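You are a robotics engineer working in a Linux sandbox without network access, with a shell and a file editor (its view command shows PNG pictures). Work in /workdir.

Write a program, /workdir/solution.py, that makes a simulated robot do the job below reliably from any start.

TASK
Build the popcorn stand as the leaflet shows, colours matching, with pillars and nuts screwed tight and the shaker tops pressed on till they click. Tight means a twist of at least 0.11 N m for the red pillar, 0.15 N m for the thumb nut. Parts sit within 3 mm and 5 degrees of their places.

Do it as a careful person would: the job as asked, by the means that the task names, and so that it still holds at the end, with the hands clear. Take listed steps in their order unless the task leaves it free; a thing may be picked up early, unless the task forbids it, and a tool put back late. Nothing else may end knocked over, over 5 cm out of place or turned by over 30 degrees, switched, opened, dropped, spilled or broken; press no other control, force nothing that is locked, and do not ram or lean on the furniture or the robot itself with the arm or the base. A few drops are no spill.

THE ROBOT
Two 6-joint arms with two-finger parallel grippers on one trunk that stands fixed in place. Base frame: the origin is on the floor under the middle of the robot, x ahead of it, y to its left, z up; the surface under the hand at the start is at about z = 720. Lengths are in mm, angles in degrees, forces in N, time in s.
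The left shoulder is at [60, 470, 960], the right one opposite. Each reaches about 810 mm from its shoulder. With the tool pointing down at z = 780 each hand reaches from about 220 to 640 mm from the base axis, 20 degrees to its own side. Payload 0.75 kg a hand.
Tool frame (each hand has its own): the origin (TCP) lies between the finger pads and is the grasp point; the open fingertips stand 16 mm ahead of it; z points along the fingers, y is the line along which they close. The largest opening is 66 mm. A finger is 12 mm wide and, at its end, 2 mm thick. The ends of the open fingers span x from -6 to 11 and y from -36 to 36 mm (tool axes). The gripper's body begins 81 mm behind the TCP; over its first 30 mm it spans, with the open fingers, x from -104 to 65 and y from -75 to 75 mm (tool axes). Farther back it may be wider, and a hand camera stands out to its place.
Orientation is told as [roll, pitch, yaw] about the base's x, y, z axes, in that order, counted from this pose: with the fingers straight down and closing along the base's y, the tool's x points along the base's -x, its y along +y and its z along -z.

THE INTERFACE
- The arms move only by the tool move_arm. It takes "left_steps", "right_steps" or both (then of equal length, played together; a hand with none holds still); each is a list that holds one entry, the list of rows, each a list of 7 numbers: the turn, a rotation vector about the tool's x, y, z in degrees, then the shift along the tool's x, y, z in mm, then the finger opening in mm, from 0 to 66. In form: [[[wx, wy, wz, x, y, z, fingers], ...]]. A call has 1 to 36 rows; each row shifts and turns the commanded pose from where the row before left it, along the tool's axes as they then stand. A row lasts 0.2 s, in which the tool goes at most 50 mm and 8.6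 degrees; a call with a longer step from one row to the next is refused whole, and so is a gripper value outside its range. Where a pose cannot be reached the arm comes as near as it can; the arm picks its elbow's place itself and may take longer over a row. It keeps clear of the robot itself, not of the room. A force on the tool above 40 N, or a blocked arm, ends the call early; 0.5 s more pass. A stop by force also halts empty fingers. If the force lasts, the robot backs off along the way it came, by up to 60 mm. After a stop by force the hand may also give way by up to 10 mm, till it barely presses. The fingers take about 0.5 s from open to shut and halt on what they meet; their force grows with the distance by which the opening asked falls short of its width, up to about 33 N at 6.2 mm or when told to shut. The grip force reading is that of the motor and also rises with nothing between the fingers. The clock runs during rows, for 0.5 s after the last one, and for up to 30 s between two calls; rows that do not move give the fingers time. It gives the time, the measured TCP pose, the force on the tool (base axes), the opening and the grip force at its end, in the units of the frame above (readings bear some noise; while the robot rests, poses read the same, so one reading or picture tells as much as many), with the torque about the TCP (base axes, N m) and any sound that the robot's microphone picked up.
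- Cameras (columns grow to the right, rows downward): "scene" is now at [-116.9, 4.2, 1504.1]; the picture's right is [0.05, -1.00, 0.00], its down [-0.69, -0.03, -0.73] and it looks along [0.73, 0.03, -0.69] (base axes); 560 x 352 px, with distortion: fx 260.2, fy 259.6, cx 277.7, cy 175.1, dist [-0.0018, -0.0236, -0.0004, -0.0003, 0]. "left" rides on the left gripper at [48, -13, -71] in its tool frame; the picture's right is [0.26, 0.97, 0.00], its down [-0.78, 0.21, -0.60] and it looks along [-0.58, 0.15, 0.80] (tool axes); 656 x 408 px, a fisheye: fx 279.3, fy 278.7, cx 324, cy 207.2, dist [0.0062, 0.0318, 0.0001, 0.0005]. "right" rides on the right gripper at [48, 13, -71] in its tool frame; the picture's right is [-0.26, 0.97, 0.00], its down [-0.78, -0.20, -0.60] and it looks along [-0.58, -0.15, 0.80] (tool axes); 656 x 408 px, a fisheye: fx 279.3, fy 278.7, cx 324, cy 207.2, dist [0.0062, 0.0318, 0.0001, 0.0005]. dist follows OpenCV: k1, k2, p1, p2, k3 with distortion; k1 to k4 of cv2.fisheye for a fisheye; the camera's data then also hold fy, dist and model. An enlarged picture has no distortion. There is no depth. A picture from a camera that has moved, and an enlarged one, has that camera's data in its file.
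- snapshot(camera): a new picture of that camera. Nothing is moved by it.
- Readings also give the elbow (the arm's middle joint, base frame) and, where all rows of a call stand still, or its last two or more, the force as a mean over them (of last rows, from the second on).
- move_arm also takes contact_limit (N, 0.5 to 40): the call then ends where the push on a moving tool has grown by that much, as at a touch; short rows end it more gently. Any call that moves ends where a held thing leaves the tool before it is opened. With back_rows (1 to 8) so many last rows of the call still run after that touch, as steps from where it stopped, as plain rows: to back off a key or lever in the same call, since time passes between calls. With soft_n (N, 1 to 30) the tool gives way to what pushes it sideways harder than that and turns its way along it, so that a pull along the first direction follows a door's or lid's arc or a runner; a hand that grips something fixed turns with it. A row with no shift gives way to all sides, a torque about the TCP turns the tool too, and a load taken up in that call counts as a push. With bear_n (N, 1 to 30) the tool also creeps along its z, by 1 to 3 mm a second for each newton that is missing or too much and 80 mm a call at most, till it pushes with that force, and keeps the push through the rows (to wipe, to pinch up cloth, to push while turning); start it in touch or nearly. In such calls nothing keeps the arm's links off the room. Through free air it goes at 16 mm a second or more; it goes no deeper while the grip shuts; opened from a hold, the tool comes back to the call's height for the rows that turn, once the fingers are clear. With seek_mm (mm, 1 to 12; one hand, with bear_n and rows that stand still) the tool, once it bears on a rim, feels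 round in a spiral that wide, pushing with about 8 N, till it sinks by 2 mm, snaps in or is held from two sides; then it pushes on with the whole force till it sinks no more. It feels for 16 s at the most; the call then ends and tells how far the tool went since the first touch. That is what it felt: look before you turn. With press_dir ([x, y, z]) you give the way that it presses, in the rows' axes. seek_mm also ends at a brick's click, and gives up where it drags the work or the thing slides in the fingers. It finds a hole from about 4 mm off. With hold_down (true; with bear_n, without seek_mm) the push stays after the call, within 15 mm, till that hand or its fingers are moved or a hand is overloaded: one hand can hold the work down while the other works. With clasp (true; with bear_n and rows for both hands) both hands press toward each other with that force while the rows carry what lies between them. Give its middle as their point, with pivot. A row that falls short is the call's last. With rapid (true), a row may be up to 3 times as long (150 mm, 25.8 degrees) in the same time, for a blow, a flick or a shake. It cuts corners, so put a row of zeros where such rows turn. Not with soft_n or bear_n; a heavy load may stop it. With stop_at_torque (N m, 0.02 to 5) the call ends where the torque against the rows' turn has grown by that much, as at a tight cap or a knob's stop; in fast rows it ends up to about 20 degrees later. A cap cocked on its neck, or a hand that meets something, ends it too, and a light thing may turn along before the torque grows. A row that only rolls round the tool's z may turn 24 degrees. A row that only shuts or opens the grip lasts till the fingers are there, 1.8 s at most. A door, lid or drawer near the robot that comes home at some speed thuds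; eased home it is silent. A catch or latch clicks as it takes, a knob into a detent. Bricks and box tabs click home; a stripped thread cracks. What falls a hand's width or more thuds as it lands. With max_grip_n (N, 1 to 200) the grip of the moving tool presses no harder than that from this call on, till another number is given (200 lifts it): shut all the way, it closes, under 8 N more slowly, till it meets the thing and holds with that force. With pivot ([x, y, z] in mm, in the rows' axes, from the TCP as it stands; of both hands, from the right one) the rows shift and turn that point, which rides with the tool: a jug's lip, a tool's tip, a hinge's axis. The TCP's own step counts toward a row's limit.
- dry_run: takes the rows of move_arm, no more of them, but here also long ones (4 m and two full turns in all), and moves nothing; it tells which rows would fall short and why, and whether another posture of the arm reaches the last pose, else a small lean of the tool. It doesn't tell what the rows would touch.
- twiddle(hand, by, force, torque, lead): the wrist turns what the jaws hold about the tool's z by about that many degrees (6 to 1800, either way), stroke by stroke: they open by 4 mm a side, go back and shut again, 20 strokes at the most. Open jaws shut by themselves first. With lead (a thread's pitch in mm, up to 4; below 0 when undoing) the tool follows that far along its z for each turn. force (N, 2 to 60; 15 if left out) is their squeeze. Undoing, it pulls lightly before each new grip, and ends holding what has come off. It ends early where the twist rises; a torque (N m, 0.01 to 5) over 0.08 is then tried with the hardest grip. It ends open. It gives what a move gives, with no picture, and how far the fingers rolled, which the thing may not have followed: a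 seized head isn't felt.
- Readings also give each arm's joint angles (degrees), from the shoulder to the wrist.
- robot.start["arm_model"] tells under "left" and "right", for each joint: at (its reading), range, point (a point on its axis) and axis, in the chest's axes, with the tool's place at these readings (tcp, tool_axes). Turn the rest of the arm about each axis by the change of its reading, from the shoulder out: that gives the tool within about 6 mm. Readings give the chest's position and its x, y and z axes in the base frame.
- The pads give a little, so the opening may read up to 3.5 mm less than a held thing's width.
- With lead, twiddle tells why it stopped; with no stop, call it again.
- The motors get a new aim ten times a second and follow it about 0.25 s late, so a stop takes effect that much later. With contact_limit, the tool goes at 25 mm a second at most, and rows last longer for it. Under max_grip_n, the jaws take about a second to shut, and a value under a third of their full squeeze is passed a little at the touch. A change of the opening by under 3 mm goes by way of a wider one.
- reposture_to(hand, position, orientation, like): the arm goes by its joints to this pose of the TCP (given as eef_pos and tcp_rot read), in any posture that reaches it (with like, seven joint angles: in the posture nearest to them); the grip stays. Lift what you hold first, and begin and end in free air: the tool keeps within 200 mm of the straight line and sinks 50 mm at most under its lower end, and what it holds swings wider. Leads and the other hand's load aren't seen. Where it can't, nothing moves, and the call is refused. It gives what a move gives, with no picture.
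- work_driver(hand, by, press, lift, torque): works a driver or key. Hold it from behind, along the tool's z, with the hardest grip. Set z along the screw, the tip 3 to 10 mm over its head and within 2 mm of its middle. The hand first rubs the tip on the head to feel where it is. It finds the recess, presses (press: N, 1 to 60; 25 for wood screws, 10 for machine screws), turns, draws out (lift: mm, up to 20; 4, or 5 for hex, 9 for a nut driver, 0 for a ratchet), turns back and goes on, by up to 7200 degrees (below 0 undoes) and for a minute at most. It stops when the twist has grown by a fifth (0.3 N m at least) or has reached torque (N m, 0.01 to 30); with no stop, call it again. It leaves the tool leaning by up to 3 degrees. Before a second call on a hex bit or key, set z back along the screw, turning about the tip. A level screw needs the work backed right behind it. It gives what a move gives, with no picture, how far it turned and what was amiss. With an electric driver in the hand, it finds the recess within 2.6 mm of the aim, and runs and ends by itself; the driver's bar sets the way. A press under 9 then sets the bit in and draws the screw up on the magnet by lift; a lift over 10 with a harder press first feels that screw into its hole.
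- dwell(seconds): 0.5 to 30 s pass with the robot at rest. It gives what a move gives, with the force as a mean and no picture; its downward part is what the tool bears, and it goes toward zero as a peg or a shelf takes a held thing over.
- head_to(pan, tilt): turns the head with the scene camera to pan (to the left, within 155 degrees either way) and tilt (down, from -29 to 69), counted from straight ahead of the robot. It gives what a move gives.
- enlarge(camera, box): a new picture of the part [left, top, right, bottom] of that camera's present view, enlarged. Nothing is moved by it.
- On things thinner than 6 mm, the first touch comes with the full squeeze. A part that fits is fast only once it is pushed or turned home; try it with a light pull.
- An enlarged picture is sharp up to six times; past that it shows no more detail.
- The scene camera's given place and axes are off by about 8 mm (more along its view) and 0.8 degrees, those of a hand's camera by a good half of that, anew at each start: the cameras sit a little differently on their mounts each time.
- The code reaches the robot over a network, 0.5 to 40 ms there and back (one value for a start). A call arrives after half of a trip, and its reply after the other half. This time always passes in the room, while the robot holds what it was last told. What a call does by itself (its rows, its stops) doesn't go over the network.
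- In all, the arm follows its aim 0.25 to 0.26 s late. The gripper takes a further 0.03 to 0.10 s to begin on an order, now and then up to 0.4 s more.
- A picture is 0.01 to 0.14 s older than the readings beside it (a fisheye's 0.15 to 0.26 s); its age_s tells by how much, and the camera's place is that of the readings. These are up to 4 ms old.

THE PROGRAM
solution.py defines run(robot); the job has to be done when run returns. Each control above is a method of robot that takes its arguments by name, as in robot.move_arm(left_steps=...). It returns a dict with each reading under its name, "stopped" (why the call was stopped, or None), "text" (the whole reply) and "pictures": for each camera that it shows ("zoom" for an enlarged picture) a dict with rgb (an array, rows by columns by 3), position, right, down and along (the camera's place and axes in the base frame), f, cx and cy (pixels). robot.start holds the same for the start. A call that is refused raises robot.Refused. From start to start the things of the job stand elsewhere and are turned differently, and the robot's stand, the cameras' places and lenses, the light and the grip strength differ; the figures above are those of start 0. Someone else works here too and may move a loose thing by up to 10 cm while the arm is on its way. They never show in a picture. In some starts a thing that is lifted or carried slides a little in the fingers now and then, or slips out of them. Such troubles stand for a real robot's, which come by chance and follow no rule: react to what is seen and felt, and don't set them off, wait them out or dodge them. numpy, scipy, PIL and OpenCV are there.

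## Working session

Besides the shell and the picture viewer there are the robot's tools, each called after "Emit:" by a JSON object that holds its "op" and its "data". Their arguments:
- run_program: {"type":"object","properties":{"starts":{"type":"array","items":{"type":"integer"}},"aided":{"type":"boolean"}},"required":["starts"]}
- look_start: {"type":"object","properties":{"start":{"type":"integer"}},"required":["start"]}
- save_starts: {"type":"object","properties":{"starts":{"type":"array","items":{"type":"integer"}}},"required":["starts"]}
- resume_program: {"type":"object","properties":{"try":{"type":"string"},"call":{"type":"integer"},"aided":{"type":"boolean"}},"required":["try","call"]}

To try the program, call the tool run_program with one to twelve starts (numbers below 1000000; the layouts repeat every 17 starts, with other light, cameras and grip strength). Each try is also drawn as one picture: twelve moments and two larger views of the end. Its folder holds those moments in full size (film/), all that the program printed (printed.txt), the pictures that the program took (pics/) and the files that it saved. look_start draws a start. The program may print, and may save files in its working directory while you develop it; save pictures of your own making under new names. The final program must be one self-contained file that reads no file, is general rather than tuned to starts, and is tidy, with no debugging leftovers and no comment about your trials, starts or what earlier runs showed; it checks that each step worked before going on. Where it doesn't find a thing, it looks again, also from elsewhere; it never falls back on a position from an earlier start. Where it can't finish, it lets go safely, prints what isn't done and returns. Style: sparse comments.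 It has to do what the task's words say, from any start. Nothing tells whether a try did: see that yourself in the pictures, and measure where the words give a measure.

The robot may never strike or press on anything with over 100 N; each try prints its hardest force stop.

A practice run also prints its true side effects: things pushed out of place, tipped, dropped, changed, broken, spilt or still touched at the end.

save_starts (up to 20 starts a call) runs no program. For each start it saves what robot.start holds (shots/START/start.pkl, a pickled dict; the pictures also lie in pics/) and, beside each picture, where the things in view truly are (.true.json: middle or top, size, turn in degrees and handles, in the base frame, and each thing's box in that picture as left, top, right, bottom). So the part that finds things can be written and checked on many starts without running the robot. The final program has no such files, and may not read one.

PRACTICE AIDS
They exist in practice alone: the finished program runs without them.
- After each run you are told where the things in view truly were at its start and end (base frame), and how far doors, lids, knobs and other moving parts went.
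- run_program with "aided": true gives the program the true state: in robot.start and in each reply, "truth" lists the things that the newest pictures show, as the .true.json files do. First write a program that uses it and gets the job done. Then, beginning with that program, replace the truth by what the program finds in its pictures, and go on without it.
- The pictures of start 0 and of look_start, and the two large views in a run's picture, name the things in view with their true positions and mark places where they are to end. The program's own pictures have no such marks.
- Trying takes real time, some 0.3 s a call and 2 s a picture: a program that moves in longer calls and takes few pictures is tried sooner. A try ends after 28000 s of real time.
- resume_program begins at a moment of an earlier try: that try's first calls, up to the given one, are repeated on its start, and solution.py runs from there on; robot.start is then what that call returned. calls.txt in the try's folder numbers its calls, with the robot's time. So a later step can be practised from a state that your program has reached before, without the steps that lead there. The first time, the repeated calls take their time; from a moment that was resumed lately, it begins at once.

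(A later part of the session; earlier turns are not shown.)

```bash
cd /workdir && cat src/d_plan.py
```

```text
# ---------------------------------------------------------------- planning

Grasp = namedtuple('Grasp', 'held opening width force cost')
Choice = namedtuple('Choice', 'cost arm grasp thing')
WORK_PLACE, WORK_YAW = vec(320, -35), -90.0
FLOORS = ('table', 'left board', 'right board')
# Where a round part can be held across: height, opening, width and a cost.
WAISTS = {PILLAR: [(29, 46, 24, 0)], NUT: [(12, 46, 24, 0)], TOP: [(11, 58, 37, 0)],
          SHAKER: [(37, 58, 37, 0), (59, 58, 34, 3)],
          TUB: [(52, OPEN, 53, 0), (70, OPEN, 56, 1), (16, 56, 46, 3), (7, 51, 44, 5)]}
HAND_BALLS = np.array([(x, y, -86, 14) for x in (-10, 10) for y in range(-66, 67, 22)] + [
    (56, -15, -81, 19), (35, -10, -88, 13), (-12, 0, -117, 32), (-55, 0, -125, 22),
    (-80, 0, -120, 22), (-100, 0, -114, 22), (0, 0, -160, 40), (0, 0, -200, 45)], float)


def hand_balls(arm, opening, held):
    """The hand and what it holds as rows of x, y, z and radius."""
    heights = (16, 10, 3, -5, -14, -24, -35, -45, -60, -75)
    points = [finger(heights, opening, side, (-1, 0, 1)) for side in (-1, 1)]
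    points += [held.cloud] if held else []
    return np.vstack([raised(np.vstack(points), 0), HAND_BALLS * [1, arm.sign, 1, 1]])


def gaps(arm, p, R, opening, things, held=None):
    """For each pose of the tool, how near the hand comes to any of the things."""
    balls = hand_balls(arm, opening, held)
    P = p[:, None] + balls[:, :3] @ np.swapaxes(R, 1, 2)
    gap = np.full(len(p), 80.0)
    for thing in things:
        near = thing.distance(p - 80 * R[..., 2]) < 230
        if near.any():
            gap[near] = np.minimum(gap[near], (thing.distance(P[near]) - balls[:, 3]).min(1))
    return gap


def tool_pose(held, p, R):
    """Where the tool is when the thing that it holds is at (p, R)."""
    R = R @ held.R.T
    return p - R @ held.p, R


def grasps(thing, final):
    """The ways to hold a thing, best first; final ones are fit for mounting it."""
    shape, ways = thing.shape, []

    def add(place, R, depth, opening, width, cost, force=200, across=PAD_X):
        held = thing.at(np.zeros(3), np.eye(3)).within(place - R @ vec(across, 0, depth), R)
        ways.append(Grasp(held, opening, width, force, cost))

    flips = DOWN @ rz([0, 180])
    depths = {8: 0, 10.5: 0.8} if final else {8: 0, 10.5: 0.8, 13: 4}
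    if shape is BASE:
        for x, lean, flip in product((-33, 33), range(-40, 41, 10), flips):
            add(vec(x, POCKET_Y, 14.5 + abs(lean) / 10), rz(90) @ ry(lean) @ flip,
                16, 50, 27, abs(lean) / 12)
    elif shape is RACK:
        for depth, flip in product((12, 13.5), flips):
            add(vec(-33, 0, 4), rz(90) @ flip, depth, 35, 11, 4 * (depth - 12))
    elif shape is SIGN:
        for lean, depth, flip in product((50, 55, 60), (6, 17.8), flips):
            add(vec(0, 35.5, 0), rx(lean - 90) @ rz(90) @ flip, depth, OPEN, 59,
                (lean - 50) / 30 + depth / 6)
        for x, flip in product((0, -45), flips):
            add(vec(x, 82, 0), rx(-90) @ flip, 8, 30, 4, 5)
    elif shape is TUB and final:
        for flip in flips:
            add(vec(0, 27.6, 76), rx(-5.4) @ flip, 8, 36, 3, 0, 15)
    else:
        for (height, opening, width, cost), lean, depth in product(
                WAISTS[shape][:1 if final else None], [0] if final else range(-175, 181, 5), depths):
            add(Z * height, ry(lean) @ DOWN, depth, opening, width,
                cost + abs(lean) / 30 + depths[depth], 15 if shape is TUB else 200, PAD_X if lean else 0)
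    return sorted(ways, key=lambda grasp: grasp.cost)


def snug(grasp):
    """The same grasp with the fingers opening only a little."""
    return grasp._replace(opening=min(grasp.opening, grasp.width + 12))


def rests(shape):
    """The turns in which a part is put down, the preferred one first."""
    if isinstance(shape, Plate):
        return [(np.eye(3), range(0, 360, 15))]
    return [(np.eye(3), (0,)), (lying(shape, 180), (-30, 0, 30))]


class Planner:
    """Knows where things are and finds poses and paths between them."""

    def __init__(self, arms):
        self.arms = self.left, self.right = arms
        self.things = {}
        self.begun, self.mounted = set(), set()
        self.keep_out, self.due = [], None
        self.random = np.random.default_rng(0)

    def note(self, *things):
        self.things.update((thing.name, thing) for thing in things)

    def others(self, *names):
        return [thing for name, thing in self.things.items() if name not in names]

    def headroom(self, arm, p, R, grasp):
        """How far the open fingers stay above the table and the boards."""
        return gaps(arm, p, R, grasp.opening, [self.things[name] for name in FLOORS])

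    def choose(self, arm, grasp, thing, shifts=np.zeros((1, 3)), costs=0.0, yaws=(0,),
               roll=None, skip=(), rise=15):
        """The best way for the hand to be on a thing, shifted and turned; None if none."""
        spins = np.arange(0, 360, 10) if isinstance(thing.shape, Round) else [0]
        turns = (rz(yaws)[:, None] @ thing.R @ rz(spins)).reshape(-1, 3, 3)
        axes = turns @ grasp.held.R.T
        turns = turns[(axes[:, 2, 2] < -0.3) & (abs(axes[:, 2, 1]) < 0.72)]
        M = np.tile(turns, (len(shifts), 1, 1))
        P = np.repeat(thing.middle + shifts, len(turns), 0) - M @ thing.shape.middle
        p, R = tool_pose(grasp.held, P, M)
        q = arm.inverse(p, R)
        cost = np.repeat(costs + np.zeros(len(shifts)), len(turns)) + grasp.cost
        cost += 6 * abs(R[:, 2, 1]) + 2 * (1 + R[:, 2, 2]) + ~arm.reaches(q, 6)
        cost += abs(q[:, 5] - arm.q[5]) / 400 if roll is None else abs(q[:, 5] - roll) / 60
        above, behind = arm.inverse(p + rise * Z, R), arm.inverse(p - 45 * R[..., 2], R)
        swerve = np.maximum(abs(above - q), abs(behind - q))[:, [3, 5]].max(1)
        cost += swerve / 30 + np.maximum(q[:, 1] - HIGHEST[1] + 7, 0) / 3
        fine = np.flatnonzero(arm.reaches(q, 0 if arm.held else 2) & arm.reaches(above)
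                              & arm.reaches(behind) & (swerve < 45))
        fine = fine[np.argsort(cost[fine])[:120]]
        if not len(fine):
            return None
        p, R, P, M, cost = p[fine], R[fine], P[fine], M[fine], cost[fine]
        solids, back = self.others(thing.name, *FLOORS, *skip), -R[..., 2]
        gap = np.min([gaps(arm, p + way, R, grasp.opening, solids)
                      for way in (3 * Z, 25 * back, 55 * back, 25 * Z, 55 * Z)], 0)
        low = self.headroom(arm, p, R, grasp)
        own = gaps(arm, -np.outer([0, 8, 16, 25], Z), np.tile(np.eye(3), (4, 1, 1)),
                   grasp.opening, [grasp.held]).min()
        cost += np.maximum(16 - gap, 0) ** 2 / 40
        if arm.held:
            cost[(gap < 1) | (low < -6)] = np.inf
        else:
            cost[(gap < 3) | (low < (-1 if thing.shape is SIGN else 1.2)) | (own < 0.9)] = np.inf
        i = cost.argmin()
        return Choice(cost[i], arm, grasp, thing.at(P[i], M[i])) if cost[i] < np.inf else None

    def ways_to_take(self, arms, thing, final=False, skip=()):
        ways = [self.choose(arm, grasp, thing, skip=skip)
                for arm in arms for grasp in grasps(thing, final)]
        return sorted(filter(None, ways), key=lambda way: way.cost)

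    def way_to_put(self, arm, grasp, taker, turn, yaws=(0,)):
        """The best free place, within easy reach of `taker`, to put a thing down so turned."""
        thing = rested(grasp.held.at(np.zeros(3), turn), 0)
        thing = thing.at(thing.p - thing.middle * [1, 1, 0])
        radius = norm(thing.cloud[:, :2]).max()
        P = grid(range(280, 640, 15), range(-620, 540, 15), [0])
        floors = floor_under(P[:, None] + raised(circle(0, 0, radius + 8, 12), 0), self.others())
        P[:, 2] = floors.max(1)
        room = np.min([other.distance(P + 15 * Z) - radius for other in
                       self.others(thing.name, *FLOORS) + self.keep_out], 0)
        reach, aside = norm((P - taker.origin)[:, :2]), self.things['wall'].distance(P)
        fine = (np.ptp(floors, axis=1) == 0) & (room > 22) & (reach > 250) & (reach < 565)
        fine &= aside + radius < TABLE_WIDTH - 60
        costs = np.maximum(70 - room, 0) / 20 + abs(reach - 400) / 300 + np.maximum(200 - aside, 0) / 50
        P, costs = P[fine], costs[fine]
        if thing.name == self.due and radius < 15:
            corner = self.things['base'].place(vec(-110 * taker.sign, POCKET_Y, BASE.top))
            P, costs = np.vstack([P, corner]), np.r_[costs, 0]
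        return self.choose(arm, grasp, thing, P + 7 * Z * (thing.shape is SIGN), costs, yaws)

    def way_to_shift(self, thing, taker, skip=()):
        """How to take a thing and put it down handier, for `taker` if that can be done at once."""
        takes = self.ways_to_take(self.arms, thing, skip=skip)
        for (turn, yaws), direct in product(rests(thing.shape), (True, False)):
            best = np.inf, None
            for take in takes:
                if take.cost + take.grasp.cost < best[0] - 0.7 and (direct or take.arm is not taker):
                    put = self.way_to_put(take.arm, take.grasp, taker if direct else take.arm, turn, yaws)
                    if put and take.cost + put.cost < best[0]:
                        best = take.cost + put.cost, (take, put)
            if best[1]:
                return best[1]
        return None

    def way_to_mount(self, arm, grasp, seat):
        under = ['base', 'rack'] + [seat.name.replace('top', 'shaker')]
        return self.choose(arm, snug(grasp), seat, roll=-135 if seat.shape in TIGHT else None,
                           skip=under[:1 if seat.shape is SHAKER else 3], rise=SEATS[seat.name].entry + 22)

    def way_to_drag(self, path):
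        """The grip that takes the base farthest along the path, and how many poses that is."""
        poses = np.array([base.p for base in path]), np.array([base.R for base in path])
        options = []
        for way in self.ways_to_take(self.arms, path[0]):
            p, R = tool_pose(way.grasp.held, *poses)
            q = way.arm.inverse(p, R)
            solids = self.others('base', *FLOORS, *self.mounted)
            fine = way.arm.reaches(q, 3) & (gaps(way.arm, p, R, way.grasp.opening, solids) > 10)
            options.append((way, 1 + np.cumprod(fine[1:] & (abs(np.diff(q, axis=0)).max(1) < 20)).sum()))
        options = [option for option in options if option[1] > 1]
        if not options:
            raise Setback('the base cannot be reached')
        return max(options, key=lambda option: option[1] + 5 * (option[1] == len(path)) - option[0].cost)

    def route(self, arm, goal, margin=28.0):
        """Joint angles that lead up, over everything and down to the goal."""
        (a, A), (b, B) = arm.forward(arm.q), arm.forward(goal)
        solids, balls = self.others(), hand_balls(arm, arm.opening, arm.held)
        hang = max((balls[:, 3] - balls[:, :3] @ R[2]).max() for R in (A, B))
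        least = TABLE + 108 + hang if norm((a - b)[:2]) > 50 else min(a[2], b[2])
        best = -np.inf, None
        for higher, inward in product(range(0, 200, 25), (0, 12, 26)):
            up, down = arm.rise(arm.q, least + higher), arm.rise(goal, least + higher)
            over = arm.arc(up[-1], down[-1], -inward * arm.sign)
            path = np.vstack([up, over, down[-2::-1]])
            P, R = arm.forward(path)
            gap = gaps(arm, P, R, max(arm.opening, arm.width), solids, arm.held)
            gap = np.minimum(gap, 67 + margin - arm.bulge(path))
            wanted = np.minimum(norm((P - a)[:, :2]) / 3 + min(gap[0], margin / 2) - 3,
                                norm((P - b)[:, :2]) / 3 + min(gap[-1], margin / 2) - 3)
            spare = (gap - np.minimum(wanted, margin)).min()
            best = max(best, (spare, path[1:]), key=lambda option: option[0])
            if spare >= 0:
                break
        if best[0] < -8:
            raise Setback('there is no free way for the arm')
        return best[1]

    def viewpoints(self, arm, target, near, far, slant, margin):
        """Random joint angles from which the hand camera sees the target, and its places."""
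        random, n, gaze = self.random, 5000, ry(-19) @ Z
        way = unit(random.normal(Z, [slant, slant, 0], (n, 3)))
        R = swing(gaze, -way) @ rot(gaze * random.uniform(-180, 180, (n, 1)))
        eye = target + way * random.uniform(near, far, (n, 1))
        p = eye - R @ (CAMERA * [1, arm.sign, 1])
        q = arm.inverse(p, R)
        fine = arm.reaches(q, 6) & (R[:, 2, 2] < -0.55) & (p[:, 2] > TABLE + 110 + margin) & (p[:, 0] > 250)
        fine[fine] = gaps(arm, p[fine], R[fine], OPEN, self.others(), arm.held) > margin
        if not fine.any():
            raise Setback('no place to look from')
        return q[fine], eye[fine]

    def varied_views(self, arm, target, count):
        """A round of viewpoints that differ as much as they can in every joint."""
        q, _ = self.viewpoints(arm, target, 230, 480, 0.5, 70)
        spaced = q / [12, 15, 25, 25, 25, 70]
        picked = [norm(spaced - spaced.mean(0)).argmin()]
        while len(picked) < count:
            picked.append(norm(spaced[:, None] - spaced[picked]).min(1).argmax())
        return sorted(q[picked], key=lambda q: q[5])

    def base_path(self):
        """Poses that lead the base out from between the boards, round, and to the work place."""
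        base, yaw = self.things['base'], heading(self.things['base'].R[:, 0])
        middle = np.mean([self.things[name].p[1] for name in FLOORS[1:]])
        turn = wrap(WORK_YAW - yaw)
        marks = [(*base.p[:2], yaw), (*WORK_PLACE, yaw + turn)]
        if abs(turn) > 12:
            marks[1:1] = [(362, middle, yaw), (362, middle, yaw + turn)]
        if marks[-2][0] > WORK_PLACE[0] + 20 and abs(middle - WORK_PLACE[1]) > 30:
            marks[-1:-1] = [(WORK_PLACE[0], middle, yaw + turn)]
        path = [base]
        for a, b in zip(np.array(marks), np.array(marks[1:])):
            for x, y, yaw in np.linspace(a, b, int(norm((b - a) / [10, 10, 3.5])) + 2)[1:]:
                path.append(base.at(vec(x, y, base.p[2]), rz(yaw)))
        return path
```

```bash
cd /workdir && cat src/e_handle.py
```

```text
# ---------------------------------------------------------------- handling

SEEN = 0.42


class Handler(Planner):
    """Looks at things, takes them and puts them down."""

    def __init__(self, robot):
        super().__init__([Arm(robot, 'left'), Arm(robot, 'right')])
        self.robot = robot
        self.scene_error = np.zeros(6)
        self.parts = {thing.name: thing for thing in round_parts()}
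        self.sure, self.takers = set(), {}

    def go(self, arm, q, margin=28.0):
        self.park(self.arms[arm is self.left])
        self.travel(arm, q, margin)

    def travel(self, arm, q, margin=28.0):
        if arm.adrift or (abs(arm.lag()) - FRICTION).max() > 1:
            arm.anchor()
        self.move(arm, self.route(arm, q, margin))

    def move(self, arm, path):
        last = path[-2] if len(path) > 1 else arm.q
        if not arm.follow(np.vstack([path[:-1], 0.3 * last + 0.7 * path[-1], path[-1]])):
            raise Setback(arm.stopped)

    @staticmethod
    def rest_place(arm):
        return vec(250, 430 * arm.sign, 1080)

    def parked(self, arm):
        return norm(arm.p - self.rest_place(arm)) < 40

    def park(self, arm):
        if not self.parked(arm):
            self.travel(arm, arm.inverse(self.rest_place(arm), DOWN))

    def look(self, arm):
        """A picture of the hand camera, taken when the arm has come to rest."""
        for _ in range(4):
            before = arm.raw
            arm.send([arm.aim])
            if abs(arm.raw - before).max() < 0.15:
                break
        view = hand_view(arm, self.robot.snapshot(camera=arm.side)['pictures'][arm.side])
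        log_view(view, arm)
        return view

    def look_at(self, arm, target, count, distance, slant=0):
        """Yields pictures of a place from above, each from another side."""
        q, eyes = self.viewpoints(arm, target, distance, distance + 90, 0.4, 25)
        ways = unit(eyes - target)
        cost = abs(between(ways, Z) - slant) / 20 + norm(eyes - target) / 60
        for _ in range(count):
            i = (cost + abs(q - arm.q).max(1) / 90).argmin()
            self.go(arm, q[i])
            yield self.look(arm)
            cost += np.maximum(30 - between(ways, ways[i]), 0) / 5

    def survey(self):
        """A view of the whole table from the scene camera."""
        for arm in self.arms:
            self.park(arm)
        self.robot.head_to(pan=0, tilt=45)
        self.robot.dwell(seconds=0.5)

        def view(picture):
            return View(picture, picture['position'] + self.scene_error[:3],
                        rot(self.scene_error[3:]) @ camera_axes(picture))

        def starts(values, size, limit):
            low, high = max(values.min(), 0), min(values.max(), limit)
            return np.linspace(low, high - size, int((high - low) / (0.92 * size)) + 1)

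        whole = view(self.robot.snapshot(camera='scene')['pictures']['scene'])
        u, v = whole.project(grid(*np.linspace(*AREA, 20).T, [TABLE, TABLE + 90])).T
        high = int(0.55 * np.ptp(v))
        wide, zooms = int(1.6 * high), []
        for top in starts(v, high, whole.mask.shape[0]):
            for left in starts(u[abs(v - top - high / 2) < high / 2], wide, whole.mask.shape[1]):
                box = [int(left), int(top), int(left) + wide, int(top) + high]
                zooms.append(view(self.robot.enlarge(camera='scene', box=box)['pictures']['zoom']))
        top = overhead(zooms)
        log_view(top, None)
        return top

    def nearest_arm(self, place):
        return self.left if place[1] > 0 else self.right

    def lose(self, thing):
        self.parts[thing.name] = thing
        self.things.pop(thing.name, None)
        self.sure.discard(thing.name)

    def assembly(self, thing):
        """A thing as one shape with all that is mounted on it, and the things round it."""
        riders = sorted(self.mounted) if thing.shape is BASE else []
        known = self.others(thing.name, *riders)
        if not riders:
            return thing, known
        parts = [part.within(thing.p, thing.R) for part in (thing, *map(self.things.get, riders))]
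        return Thing(thing.name, Stack(parts), thing.p, thing.R), known

    def spot(self, views, name, centre=None, reach=0):
        """Searches pictures for a part and notes it; tells whether it was there."""
        thing = self.things.get(name) or self.parts[name]
        whole, known = self.assembly(thing)
        area = AREA if centre is None else (centre[:2] - reach, centre[:2] + reach)
        found, score = thing, 0
        if name in self.things:
            found, score = self.refit(views, thing, leeway(thing, known, 4), 150)
            score *= max(may_be(found, view) * min(2 * shown(found, view, known), 1) for view in views)
        if score < 0.75:
            find = find_round if isinstance(thing.shape, Round) else find_flat
            found, score = max((found, score), find(views, whole, known, area), key=lambda f: f[1])
        found = thing.at(found.p, found.R)
        log_spot(self, views, thing, known, area, found, score)
        there = score > (0.55 if thing.shape is BASE or thing.shape is NUT and reach else SEEN)
        if there:
            self.note(found)
        return there

    def loose(self, *but):
        return [thing for thing in self.others(*self.begun, *but) if isinstance(thing.shape, Round)]

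    def missing(self, view, things):
        """Loses those of the things that a picture should show and does not; tells if there were any."""
        count = len(self.things)
        for thing in things:
            if shown(thing, view, self.others(thing.name) + self.loads()) > 0.7:
                if not self.spot([view], thing.name, thing.middle, 24):
                    self.lose(thing)
        return len(self.things) < count

    def catch_up(self):
        """Looks over the whole table for the loose parts, which someone may have moved."""
        top = self.survey()
        self.missing(top, self.loose())
        for part in round_parts():
            if part.name not in {*self.things, *self.begun, *(load.name for load in self.loads())}:
                self.spot([top], part.name)
        return top

    def disturbed(self, view, thing):
        """Tells whether a neighbour of a thing has been moved, and if so finds it."""
        near = [other for other in self.loose(thing.name) if norm(other.middle - thing.middle) < 190]
        if moved := self.missing(view, near):
            self.catch_up()
        return moved and any(old.name not in self.things
                             or norm(self.things[old.name].middle - old.middle) > 10 for old in near)

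    def expect_calm(self, arm, view, thing):
        q = arm.q
        if self.disturbed(view, thing):
            raise Setback(f'something near the {thing.name} has been moved')
        if self.parked(arm):
            self.go(arm, q)

    def loads(self):
        return [arm.held.moved(arm.p, arm.R) for arm in self.arms if arm.held]

    def inspect(self, name, reach=24, count=1):
        """Takes a close look at a part where it was last, and at its neighbours."""
        thing = self.things.get(name) or self.parts[name]
        arm = self.nearest_arm(thing.middle)
        views = list(self.look_at(arm, thing.middle, count, 170 + reach + thing.shape.size / 2,
                                  28 if thing.shape in (TUB, SHAKER) else 0))
        if not self.spot(views, name, thing.middle, reach):
            self.lose(thing)
            return False
        self.sure.add(name)
        self.disturbed(views[0], thing)
        return True

    def locate(self, name):
        """Makes sure where a part is, looking ever farther afield."""
        if name in self.sure or name in self.things and self.inspect(name):
            return self.things[name]
        if self.parts[name].p.any() and self.inspect(name, 130, 2) and self.inspect(name):
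            return self.things[name]
        if self.spot([self.catch_up()], name) and self.inspect(name):
            return self.things[name]
        places = grid((720, 540, 340), (420, 250, 50, -150, -330, -490), [TABLE])
        side = 1 if self.parts[name].shape in (PILLAR, NUT, SIGN, RACK) else -1
        for place in sorted(places, key=lambda place: side * place[1] < 0):
            with suppress(Setback):
                views = list(self.look_at(self.nearest_arm(place), place, 1, 290))
                if self.spot(views, name, place, 150) and self.inspect(name, count=2):
                    return self.things[name]
        raise Setback(f'the {name} is nowhere to be seen')

    def refit(self, views, thing, spread, tries=120, **options):
        """Fits a thing anew where it is thought to be."""
        whole, known = self.assembly(thing) if tries else (thing, self.others(thing.name))
        known = [other for other in known + self.loads() if other.name not in (thing.name, *FLOORS)]
        found, score = fit(whole, views, spread, known, tries=tries, **options)
        log_fit(self, views, thing, spread, known, dict(options, tries=tries), thing.at(found.p, found.R), score)
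        return thing.at(found.p, found.R), score

    def check_hold(self, arm, view, doubt=0.5):
        """Measures how the part lies in the fingers, allowing for a slide."""
        thing = arm.grasp.held.moved(arm.p, arm.R)
        rock = 3 if thing.shape in (RACK, TUB) else 0.4
        options = dict(frame=arm.R, pivot=arm.p + 8 * arm.R[:, 2])
        found, score = self.refit([view], thing, doubt * vec(1.2, 0.7, 1.2, rock, 2, rock), **options)
        slid = False
        if score < 0.8:
            other, better = self.refit([view], thing, (3, 0.7, 5, rock, 15, rock), 600, **options)
            if slid := better > score + 0.1:
                found, score = other, better
        if score < 0.35:
            raise Setback(f'the {thing.name} is not in the hand as it should be')
        arm.held = found.within(arm.p, arm.R)
        if slid or doubt == 1:
            arm.grasp = arm.grasp._replace(held=arm.held)

    def grip(self, way):
        """Goes to a thing, looks at it on the way in, and shuts the fingers on it."""
        _, arm, grasp, thing = way
        p, R = tool_pose(grasp.held, thing.p, thing.R)
        arm.opening, views = OPEN, []
        self.go(arm, arm.inverse(p - 65 * R[:, 2], R, 12))
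        for back, shift in ((30, 4), (0, 2)):
            views.append(self.look(arm))
            spread = leeway(thing, [] if thing.name in self.begun else self.others(), shift)
            found, _ = self.refit(views, thing, spread)
            if likeness(found, views[-1:], self.others(thing.name, *FLOORS)) < 0.3:
                self.lose(thing)
                raise Setback(f'the {thing.name} is no longer where it was')
            level = spread[3] <= 1 and thing.shape is not SIGN and found.tilt < 5
            thing = found.at(found.p, swing(found.R[:, 2], Z) @ found.R) if level else found
            p, R = tool_pose(grasp.held, thing.p, thing.R)
            if back:
                self.expect_calm(arm, views[0], thing)
                arm.slide(p - back * R[:, 2], R, 15)
                arm.settle(p - back * R[:, 2], R, 2, height=4, turn=2)
                if norm(p - back * R[:, 2] - arm.p) > 7:
                    raise Setback(f'the hand does not get to the {thing.name}')
        self.note(thing)
        self.sure.discard(thing.name)
        if isinstance(thing.shape, Round):
            p = p + Z * max(2.2 - self.headroom(arm, p[None], R[None], grasp)[0], 0)
        arm.fingers(grasp.opening, max_grip_n=grasp.force)
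        if not arm.slide(p + Z, R, 8):
            raise Setback(arm.stopped)
        arm.settle(p, R, 0.8, height=1.0, turn=1.5)
        if norm(arm.p - p) > 5:
            raise Setback(f'the fingers did not get round the {thing.name}')
        arm.fingers(0)
        if not -5 < arm.width - grasp.width < 3.5:
            arm.fingers(grasp.opening)
            raise Setback(f'the fingers did not shut on the {thing.name}')
        held = thing.within(arm.p, arm.R)
        arm.held = grasp.held.at(grasp.held.p + (held.middle - grasp.held.middle) * [1, 0, 1])
        arm.grasp = grasp._replace(held=arm.held, width=arm.width)
        arm.slipped = False
        self.lose(thing)

    def take(self, way):
        self.grip(way)
        self.lift(way.arm)
        self.check_hold(way.arm, self.look(way.arm), 1)

    def lift(self, arm):
        rise = np.outer([2, 5, 9, 14, 20, 28, 38, 50], Z)
        self.move(arm, arm.inverse(arm.p + rise, np.tile(arm.R, (len(rise), 1, 1)), 12))

    def still_holds(self, arm):
        return not arm.slipped and abs(arm.width - arm.grasp.width) < 8

    def release(self, arm, opening=None):
        """Opens the hand, notes where the part is, and backs away."""
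        thing = arm.held.moved(arm.p, arm.R)
        arm.let_go(opening or arm.grasp.opening)
        arm.held = None
        self.note(thing)
        self.withdraw(arm)
        return thing

    def withdraw(self, arm):
        back = np.outer([4, 10, 20, 35, 55], -arm.R[:, 2])
        self.move(arm, arm.inverse(arm.p + back, np.tile(arm.R, (len(back), 1, 1)), 12))

    def put(self, arm, thing):
        """Sets the held thing down in the given pose, after a look at the place."""
        p, R = tool_pose(arm.held, thing.p, thing.R)
        self.go(arm, arm.rise(arm.inverse(p, R, 12), p[2] + 95)[-1])
        view = self.look(arm)
        with suppress(Setback):
            self.check_hold(arm, view)
        self.expect_calm(arm, view, thing)
        p, R = tool_pose(arm.held, thing.p, thing.R)
        self.go(arm, arm.inverse(p + 20 * Z, R, 12))
        arm.slide(p + 4 * Z, R, 6)
        arm.lower(p - 2 * Z, R, push=4.5)
        self.release(arm)

    def set_aside(self, arm, taker):
        """Puts the held thing down at a free place, standing if possible, or back where it was."""
        held, grasp = arm.held, arm.grasp._replace(held=arm.held)
        turns = [] if held.shape is RACK else [*rests(held.shape), (arm.R @ held.R, range(0, 360, 30))]
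        ways = (self.way_to_put(arm, grasp, user, *turn) for turn in turns for user in (taker, arm))
        self.put(arm, next((way.thing for way in ways if way), self.parts[held.name]))

    def shift(self, name, taker, waiting=()):
        """Moves a part to a handier place, or else first whatever is in its way."""
        thing = self.locate(name)
        way = None if thing.shape is RACK else self.way_to_shift(thing, taker)
        log('  shift', name, way and (way[0].arm.side, round(way[0].cost, 1), way[1].thing.middle.round(), round(way[1].thing.tilt)))
        if way:
            self.take(way[0])
            return self.set_aside(way[0].arm, taker)
        return self.make_room(thing, lambda skip: self.way_to_shift(thing, taker, skip), waiting)

    def make_room(self, thing, possible, waiting=()):
        """Moves away one of the neighbours without which something would be possible."""
        near = [other for other in self.others(thing.name, *waiting)
                if other.name in self.takers and other.name not in self.mounted
                and other.shape is not RACK and norm(other.middle - thing.middle) < 260]
        names = [other.name for other in sorted(near, key=lambda other: other.middle[0])]
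        for skip in [*combinations(names, 1), *combinations(names, 2), names]:
            if skip and possible(skip):
                self.keep_out.append(self.things[skip[0]])
                try:
                    return self.shift(skip[0], self.takers[skip[0]], (thing.name, *waiting))
                finally:
                    self.keep_out.pop()
        self.sure.discard(thing.name)
        raise Setback(f'the {thing.name} cannot be reached')

    def fetch(self, name, seat):
        """Brings a part into the hand that mounts it, held as is needed for that."""
        arm = self.takers[name]

        def ways(skip=()):
            return [way for way in self.ways_to_take([arm], thing, True, skip)
                    if self.way_to_mount(arm, way.grasp, seat)]

        for _ in range(6):
            thing = self.locate(name)
            found = ways()
            if found:
                return self.take(found[0])
            if isinstance(thing.shape, Round):
                self.shift(name, arm)
            else:
                self.make_room(thing, ways)
        raise Setback(f'the {name} cannot be taken')
```

```bash
cd /workdir && cat src/f_build.py; cat src/dbg.py
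```

```text
# ---------------------------------------------------------------- building

ATTEMPTS = 10
STIFF = 0.09
PROOF_FACTORS = (1.45, 1.45, 1.3, 1.2, 1.1, 1.1)
WORK_ZONE = Block(-160, -130, 0, 160, 100, 100)


class Builder(Handler):
    """Carries out the leaflet's steps."""

    def __init__(self, robot):
        super().__init__(robot)
        self.takers = {name: getattr(self, seat.side) for name, seat in SEATS.items()}
        self.fast, self.unproven, self.cleared = set(), set(), Counter()

    def get_bearings(self):
        """Finds everything, and calibrates the arms and cameras on the base."""
        self.things, self.scene_error = {}, np.zeros(6)
        top = self.survey()
        base, score = find_plate(top, Thing('base', BASE, TABLE * Z), range(0, 360, 4),
                                 (290, -260), (660, 200))
        log('   found base', base.p, heading(base.R[:, 0]), score)
        if score < SEEN:
            raise Setback('the base is nowhere to be seen')
        self.note(base, *find_fixtures(top))
        shots = []
        for arm in self.arms:
            for q in self.varied_views(arm, base.middle, 9):
                self.go(arm, q, 60)
                view = self.look(arm)
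                shots.append((arm, arm.raw, view))
        base, error, scores = calibrate(self.arms, shots, top, base)
        log_calibration(self, shots, top, base, scores)
        if np.median(scores.reshape(2, -1), axis=1).min() < 0.55:
            for arm in self.arms:
                arm.correct(np.zeros(18))
            raise Setback('the cameras could not be calibrated')
        self.scene_error = error
        self.note(base, *find_fixtures(top))
        self.sure.add('base')
        self.catch_up()
        for kind in ('pillar', 'nut'):
            pair = [self.things.pop(name) for name in list(self.things) if name.endswith(kind)]
            for side, thing in zip(STUDS, sorted(pair, key=lambda thing: -thing.p[1])):
                thing.name = f'{side} {kind}'
                self.note(thing)

    def seat(self, name):
        """A part as it sits on the finished stand."""
        base, thing = self.things['base'], self.things.get(name) or self.parts[name]
        return thing.at(SEATS[name].place, rx(90 * (thing.shape is SIGN))).moved(base.p, base.R)

    def note_stand(self, base):
        self.note(base.at(vec(*base.p[:2], TABLE), rz(heading(base.R[:, 0]))))
        self.note(*map(self.seat, self.begun & set(self.things)))

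    def place_base(self, slack=1.0):
        """Slides the base to where both arms reach it, clearing its way first."""
        for _ in range(30):
            self.note_stand(self.locate('base'))
            path = self.base_path()
            zone = Thing('zone', WORK_ZONE, path[-1].p, path[-1].R)
            there = (norm(path[0].p - path[-1].p) < 12 * slack
                     and between(path[0].R[:, 0], path[-1].R[:, 0]) < 3 * slack)
            self.keep_out = [zone] if there else [zone, *path[:2:-2]]
            blockers = [thing for thing in self.loose(self.due if there else None)
                        if self.cleared[thing.name] < 3
                        and min(pose.distance(thing.cloud).min() for pose in self.keep_out) < 16]
            if blockers:
                name = min(blockers, key=lambda thing: thing.middle[0]).name
                self.cleared[name] += 1
                self.shift(name, self.takers[name])
            elif there:
                return
            elif all(map(self.parked, self.arms)):
                self.drag(path)
            else:
                self.catch_up()
        raise Setback('the base does not come to its place')

    def drag(self, path):
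        """Slides the base along as much of the path as one grip allows."""
        way, count = self.way_to_drag(path)
        log('  drag', way.arm.side, count, 'of', len(path))
        arm = way.arm
        self.grip(way)
        q = np.array([arm.inverse(*tool_pose(arm.held, pose.p, pose.R)) for pose in path[1:count]])
        going, ahead = arm.follow(q, free=False), 0
        for _ in range(2):
            ahead = ahead + np.clip(0.7 * (q[-1] - arm.q), -4, 4)
            going = going and arm.follow([q[-1] + ahead], free=False)
        self.release(arm)

    def sight(self, view, name):
        """A part's seat as it shows in a picture."""
        base, score = self.refit([view], self.things['base'], (3, 3, 1, 0.3, 0.3, 1), 250,
                                 pivot=self.seat(name).p)
        if score < 0.3:
            self.sure.discard('base')
            raise Setback('the stand is no longer where it was')
        self.note_stand(base)
        level, guide = self.things['base'], self.things[SEATS[name].guide]
        seat = self.seat(name).within(guide.p, guide.R)
        guide = guide.within(level.p, level.R).moved(base.p, base.R)
        found, score = self.refit([view], guide, (1, 1, 0.5, 0.2, 0.2, 0.3), 0, pivot=guide.place(seat.p))
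        guide = found if score > 0.55 else guide
        return seat.moved(guide.p, guide.R)

    def aim(self, arm, name):
        """The pose of the tool in which the part that it holds is on its seat."""
        view = self.look(arm)
        self.check_hold(arm, view)
        seat, R = self.sight(view, name), arm.R @ arm.held.R
        turn = seat.R if isinstance(seat.shape, Plate) else swing(R[:, 2], seat.R[:, 2]) @ R
        return tool_pose(arm.held, seat.p, turn)

    def insert(self, arm, name):
        """Brings the held part over its seat and tries until it goes on or in."""
        shape, (_, _, _, entry, rest) = arm.held.shape, SEATS[name]
        way = self.way_to_mount(arm, arm.grasp._replace(held=arm.held), self.seat(name))
        if not way:
            raise Setback(f'the {name} cannot be mounted as it is held')
        p, R = tool_pose(arm.held, way.thing.p, way.thing.R)
        self.go(arm, arm.inverse(p + (entry + 22) * Z, R))
        self.begun.add(name)
        arm.heard = ''
        p, R = self.aim(arm, name)
        scatter = self.things['base'].R * ([0.2, 0.4, 0] if shape is SIGN else [0.4, 0.4, 0])
        drop = entry if shape is RACK else min(entry - rest, 10)
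        for attempt in range(30):
            arm.slide(p + (entry + 4) * Z, R, 6)
            p, R = self.aim(arm, name)
            p = p + scatter @ rz(68.75 * attempt)[:, 1] * np.sqrt(attempt) * (attempt % 2 == 0)
            log('  insert', name, attempt, p)
            arm.settle(p + (entry + 2) * Z, R, 1.2 if shape is TUB else 0.5, arm.held.p, 1,
                       0.2 if shape is RACK else 1)
            left = arm.lower(p + (entry - drop - 2) * Z, R, push=9 if shape is TOP else 4) - 2
            if left < min(drop / 2, 4):
                return
        raise Setback(f'the {name} does not go into its place')

    def push_home(self, arm, name):
        shape, left = arm.held.shape, (arm.held.moved(arm.p, arm.R).p - self.seat(name).p)[2]
        arm.lower(arm.p - (left + 4) * Z, arm.R, 2.5 if shape is SIGN else 4, 4)
        if shape is TOP:
            arm.press(16)
        if shape is not TOP or arm.clicked():
            self.fast.add(name)
        self.release(arm, snug(arm.grasp).opening)

    def straighten(self, arm):
        """Nudges the sign, which has play in its slot, upright between nearly shut fingers."""
        seat = self.seat('sign')
        way = self.way_back(arm, seat, [grasp for grasp in grasps(seat, True) if grasp.width < 5])
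        p, R = tool_pose(way.grasp.held, seat.p, seat.R)
        self.note(seat)
        arm.opening = OPEN
        self.go(arm, arm.inverse(p + 45 * Z, R))
        arm.slide(p + 3 * Z, R)
        seat = self.sight(self.look(arm), 'sign')
        arm.fingers(20)
        arm.settle(*tool_pose(way.grasp.held, seat.p, seat.R), 0.5, 12 * Z)
        for opening in (14, 10, 6, 6, 12, OPEN):
            arm.fingers(opening)
        self.withdraw(arm)

    def stroke(self, arm, turn, step, torque):
        """Turns the part in the fingers; tells whether it came to resist with that torque."""
        if not arm.roll(turn, turn / 360, step, stop_at_torque=torque) and 'torque' not in arm.stopped:
            raise Setback(arm.stopped)
        return bool(arm.stopped)

    def regrip(self, arm, part, deeper=0.0):
        """Lets go, turns back, and shuts the fingers centred on the part; gives the part."""
        seat, base = self.seat(part.name), self.things['base']
        height = seat.p[2] + WAISTS[part.shape][0][0] + 10
        arm.let_go(snug(arm.grasp).opening)
        R = swing(arm.R[:, 2], -Z) @ arm.R @ rz(-135 - arm.q[5])
        arm.roll(-135 - arm.q[5], arm.p[2] - height)
        part = seat.at(vec(*arm.p[:2], max(part.p[2] - 0.75, seat.p[2])))
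        view = self.look(arm)
        part, score = max((self.refit([view], part, (shift, shift, 1, 0.5, 0.5, 0), 200) for shift in (1, 3)),
                          key=lambda found: found[1])
        if score < 0.35:
            raise Setback(f'the {part.name} is not between the fingers')
        self.note_stand(base.at(base.p + part.p - seat.p))
        arm.settle(vec(*part.p[:2], height - deeper), R, 0.8, height=0.6 if deeper else 1, turn=5)
        arm.fingers(0)
        return part

    def screw(self, arm, name):
        """Turns the held part until it is stiff, then with a deeper grip until it proves tight."""
        part, factors, tight = arm.held.moved(arm.p, arm.R), list(PROOF_FACTORS), False
        arm.held = None
        self.note(self.seat(name))
        for _ in range(20):
            if self.stroke(arm, max(135 - arm.q[5], 10), 14, STIFF):
                part = self.regrip(arm, part, min(7.5 - len(factors) / 2, 5.5))
                tight = self.stroke(arm, 23.9, 4, factors.pop(0) * TIGHT[part.shape])
                log('  stroke test', tight, arm.width)
            if tight or not factors:
                break
            part = self.regrip(arm, part)
        else:
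            raise Setback(f'the {name} does not grow tight')
        # A stop leaves the wrist twisting backward.
        for turn in (5, 3, 3):
            if arm.twist() < TIGHT[part.shape] + 0.13:
                arm.roll(turn)
        if not tight:
            self.unproven.add(name)
        self.fast.add(name)
        arm.let_go(snug(arm.grasp).opening)
        self.withdraw(arm)

    def on_seat(self, view, name):
        """A part as it is seen on or near its seat, or None; its offset and its lean."""
        seat = self.sight(view, name)
        fits = [self.refit([view], seat.at(seat.p + height * Z), spread) for height, spread in (
            (0, (1.5, 1.5, 1.5, 3, 3, 0.5)), (min(SEATS[name].entry, 14) / 2, (2, 2, 4, 5, 5, 1)))]
        found, score = fits[int(fits[1][1] > fits[0][1] + 0.1)]
        score *= 1 if seat.shape is NUT else may_be(found, view)
        offset, lean = found.middle - seat.middle, between(found.R[:, 2], seat.R[:, 2])
        log('  on seat', name, round(score, 2), offset, lean.round(1))
        return found if score > 0.45 else None, offset, lean

    def glances(self, arm, place):
        """Yields a picture from where the hand is, if it is near, and then from other sides."""
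        if norm(arm.p - place) < 150:
            yield self.look(arm)
        arm.opening = OPEN
        yield from self.look_at(arm, place, 2, 190, 25)

    def confirm(self, arm, name):
        """Makes sure that a part is in its place; tells whether it is also home and fast."""
        seat, seen = self.seat(name), None
        spare = 0 if name in self.fast else SEATS[name].rest + 2
        self.note(seat)
        if name in self.fast and seat.shape in TIGHT:
            return True
        for view in self.glances(arm, seat.middle):
            found, offset, lean = self.on_seat(view, name)
            if found and max(norm(offset[:2]), abs(offset[2]) - spare) < 3.5 and lean < 4 + spare:
                return name in self.fast
            if found and isinstance(seat.shape, Plate) and offset[2] < 2.5 and lean < 9:
                return seat.shape is RACK
            seen = found or seen
        self.begun.discard(name)
        self.fast.discard(name)
        self.lose(rested(seat, TABLE))
        self.note(*filter(None, [seen]))
        raise Setback(f'the {name} is not in its place')

    def way_back(self, arm, seat, choices):
        """A way to hold a part that is in its place."""
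        way = next(filter(None, (self.way_to_mount(arm, grasp, seat) for grasp in choices)), None)
        if not way:
            raise Setback(f'the place of the {seat.name} cannot be reached')
        return way

    def mount(self, name):
        self.due, arm = name, self.takers[name]
        self.place_base(2.5)
        seat = self.seat(name)
        if name not in self.begun or not self.confirm(arm, name):
            if name not in self.begun:
                self.fetch(name, seat)
                self.insert(arm, name)
            elif seat.shape is not SIGN or name not in self.fast:
                self.grip(self.way_back(arm, self.seat(name), grasps(seat, True)))
            if arm.held:
                (self.screw if seat.shape in TIGHT else self.push_home)(arm, name)
            if seat.shape is SIGN:
                self.straighten(arm)
            if not self.confirm(arm, name):
                raise Setback(f'the {name} is not home and fast')
        self.mounted.add(name)
        self.sure.add(name)

    def review(self):
        """Looks the stand over and takes back the parts that no longer seem to be in place."""
        doubtful = {name for name in self.mounted if self.things[name].shape not in (RACK, *TIGHT)}
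        self.right.opening = OPEN
        for view in self.look_at(self.right, self.things['base'].middle + 50 * Z, 3, 240, 25):
            for name in sorted(doubtful):
                found, offset, lean = self.on_seat(view, name)
                if found and norm(offset) < 3.5 and lean < 4:
                    doubtful.remove(name)
            if not doubtful:
                break
        log('  doubtful', doubtful)
        self.mounted -= doubtful

    def recover(self):
        """Frees the hands after a setback, and doubts where things are."""
        self.sure &= self.mounted
        for arm in self.arms:
            if arm.held and not self.still_holds(arm):
                self.lose(rested(arm.held.moved(arm.p, arm.R), TABLE))
                arm.held = None
            if arm.held:
                self.begun.discard(arm.held.name)
                if arm.p[2] < TABLE + 200:
                    self.lift(arm)
                self.set_aside(arm, self.takers[arm.held.name])
            elif arm.opening < OPEN and not self.parked(arm):
                arm.let_go(max(arm.opening, arm.width + 12))
                self.withdraw(arm)
            arm.adrift = True

    def persist(self, step, *arguments):
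        for attempt in range(ATTEMPTS):
            try:
                if attempt:
                    self.recover()
                log_step(self, step.__name__, *arguments)
                return step(*arguments)
            except (Setback, self.robot.Refused) as setback:
                log_setback(self, setback)
                if attempt == ATTEMPTS - 1:
                    raise

    def build(self):
        self.persist(self.get_bearings)
        self.persist(self.place_base)
        self.mount_all()
        self.persist(self.review)
        self.mount_all()

    def retire(self):
        """Puts down whatever is held and takes both hands clear."""
        if any(arm.opening == 0 for arm in self.arms):
            self.recover()
        for arm in self.arms:
            self.park(arm)

    def mount_all(self):
        for name in SEATS:
            if name not in self.mounted:
                self.persist(self.mount, name)


def run(robot):
    builder = Builder(robot)
    try:
        builder.build()
    except (Setback, robot.Refused) as setback:
        missing = ', '.join(name for name in SEATS if name not in builder.mounted)
        print(f'Stopped because {setback}. Not mounted: {missing}.')
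    for name in sorted(builder.unproven):
        print(f'The {name} is turned home, but the fingers slipped before it proved tight.')
    with suppress(Setback, robot.Refused):
        builder.persist(builder.retire)

import pickle, time, sys, traceback, base64
LOG = open('log.txt', 'w'); REC = open('rec.pkl', 'wb'); T0 = time.time()
np.set_printoptions(precision=2, suppress=True, linewidth=220)
G = dict(n=0, t=0, truth=[], setbacks=[])
def log(*a): print(*a, file=LOG, flush=True)
KNOWN = ('stopped', 'text', 't', 'truth', 'pictures', 'chest position', 'chest axes', 'head pan, tilt')
SH = dict(BASE=BASE, RACK=RACK, SIGN=SIGN, BOARD=BOARD, LEAFLET=LEAFLET, PILLAR=PILLAR, NUT=NUT, TUB=TUB, SHAKER=SHAKER, TOP=TOP)
TN = {'blue tub': 'blue striped', 'red tub': 'red striped', 'yellow tub': 'yellow striped', 'blue shaker': 'salt', 'yellow shaker': 'cheese', 'red shaker': 'chilli', 'blue top': 'blue shaker top', 'red top': 'red shaker top', 'yellow top': 'yellow shaker top'}
def pack(x):
    if isinstance(x, Thing):
        s = next((k for k in SH if SH[k] is x.shape), None) or tuple(np.r_[x.shape.middle - x.shape.half, x.shape.middle + x.shape.half])
        return {'T': (x.name, s, x.p, x.R, x.colour)}
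    if isinstance(x, View): return {'V': x.id}
    if isinstance(x, Grasp): return {'G': pack(list(x))}
    if isinstance(x, dict): return {k: pack(v) for k, v in x.items()}
    if isinstance(x, (list, tuple)): return [pack(v) for v in x]
    return x
def unpack(x):
    if isinstance(x, dict):
        if 'T' in x:
            n, s, p, R, c = x['T']; return Thing(n, SH[s] if isinstance(s, str) else Block(*s), p, R, c)
        if 'G' in x: return Grasp(*unpack(x['G']))
        return {k: unpack(v) for k, v in x.items()}
    return [unpack(v) for v in x] if isinstance(x, list) else x
def rec(kind, **k): pickle.dump(pack(dict(k, kind=kind, n=G['n'])), REC); REC.flush()
def true_of(thing):
    c = [t for t in G['truth'] if TN.get(thing.name, thing.name.split()[-1]) in t['name']]
    return min(c, key=lambda t: norm(thing.middle - t['centre'])) if c else None
def err(thing):
    t = true_of(thing)
    if not t: return ''
    d = thing.middle + 5.5 * Z * (thing.shape is BASE) - t['centre']
    return 'ERR %s tilt %s' % (d.round(1), t['tilt']) + (' yaw %.1f' % wrap(heading(thing.R[:, 0]) - t['yaw']) if isinstance(thing.shape, Plate) else '')
def log_move(A, n):
    r = A.reply; f = sys._getframe(2); names = []
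    while f and len(names) < 2:
        if f.f_code.co_name not in ('follow', 'send', 'move'): names.append(f.f_code.co_name)
        f = f.f_back
    x = {k: v for k, v in r.items() if k not in KNOWN and not k.startswith(('left_', 'right_')) and 'joints allow' not in k and k != 'stops so far'}
    log('    .', G['n'], A.side[0], '<'.join(names), n, 't', r['t'], 'p', A.p.round(1), 'z', np.degrees(A.R[:2, 2]).round(1), 'q6 %.0f' % A.q[5], 'F', A.force, 'T', A.torque, 'w', A.width, r[A.side + '_grasp_force'], r['stopped'] or '', x or '')
    rec('move', side=A.side, who=names, aim=A.aim, raw=A.raw, bias=A.bias, force=A.force, torque=A.torque, p=A.p, R=A.R, width=A.width)
def log_view(view, A):
    view.id = G['n']
    if A: rec('view', side=A.side, raw=A.raw, eye=view.eye, Rc=view.R, p=A.p, R=A.R, width=A.width, errors=A.errors, truth=G['truth'])
    else:
        cv2.imwrite('top%d.png' % view.id, view.rgb[..., ::-1]); rec('top', eye=view.eye, Rc=view.R, f=view.focus[0], c=view.centre, truth=G['truth'])
def log_calibration(B, shots, top, base, scores):
    log('  calibrated', scores, base.p, err(base)); rec('cal', top=top, eye=top.eye, Rc=top.R, base=base, shots=[s[2] for s in shots], errors=[a.errors for a in B.arms])
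def log_spot(B, views, thing, known, area, found, score):
    log('  spot', G['n'], thing.name, '%.2f' % score, found.middle.round(1), 'tilt %.0f' % found.tilt, err(found))
    rec('spot', views=views, thing=thing, known=known, area=area, found=found, score=score, true=true_of(found))
def log_fit(B, views, thing, spread, known, options, found, score):
    who = sys._getframe(2).f_code.co_name
    log('   fit', G['n'], who, thing.name, '%.2f' % score, 'd', (found.middle - thing.middle).round(1), 'r', rotvec(found.R @ thing.R.T).round(1), err(found))
    rec('fit', who=who, views=views, thing=thing, spread=spread, known=known, options=options, found=found, score=score, true=true_of(found))
def log_setback(B, e):
    log('SETBACK', G['n'], e); G['setbacks'].append('%d %s' % (G['n'], e))
    if len(G['setbacks']) > G.get('most', 8): raise KeyboardInterrupt
def log_step(B, *a):
    log('STEP', G['n'], 't', G['t'], 'real', round(time.time() - T0), *a)
    rec('state', step=a, B={k: v for k, v in vars(B).items() if k not in ('robot', 'arms', 'left', 'right', 'takers', 'get_bearings', 'build')},
        arms=[{k: v for k, v in vars(A).items() if k not in ('robot', 'reply')} for A in B.arms])
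    if a[-1] == G.get('until'): raise KeyboardInterrupt
class Counted:
    def __init__(s, robot): s.r = robot; s.start = dict(robot.start); s.Refused = robot.Refused; G['truth'] = s.start.get('truth', [])
    def __getattr__(s, k):
        def call(**kw):
            r = getattr(s.r, k)(**kw); G['n'] += 1; G['t'] = r.get('t', G['t']); G['truth'] = r.get('truth', []); return r
        return call
real_run, real_init = run, Builder.__init__
def run(robot):
    robot = Counted(robot)
    if G.get('state'):
        S = unpack(pickle.loads(base64.b64decode(G['state']))); G['n'] = S['n']
        robot.start['pictures'] = {s: dict(right=X, down=Y, along=Z) for s in ('left', 'right')}
        if 'left_eef_pos' not in robot.start: robot.start.update({k: v for k, v in robot.dwell(seconds=0.5).items() if k != 'pictures'})
        def init(B, r):
            real_init(B, r); vars(B).update(S['B'])
            for A, a in zip(B.arms, S['arms']): vars(A).update(a, adrift=True)
            def get_bearings(): pass
            B.get_bearings = get_bearings
            if G.get('test'): B.build = lambda: G['test'](B)
        Builder.__init__ = init
    elif G.get('test'): Builder.build = G['test']
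    try: real_run(robot)
    except KeyboardInterrupt: pass
    except Exception: log(traceback.format_exc()); print(traceback.format_exc()[-300:])
    log('END', G['n'], G['t'], round(time.time() - T0)); print('t', G['t'], G['setbacks'])
```

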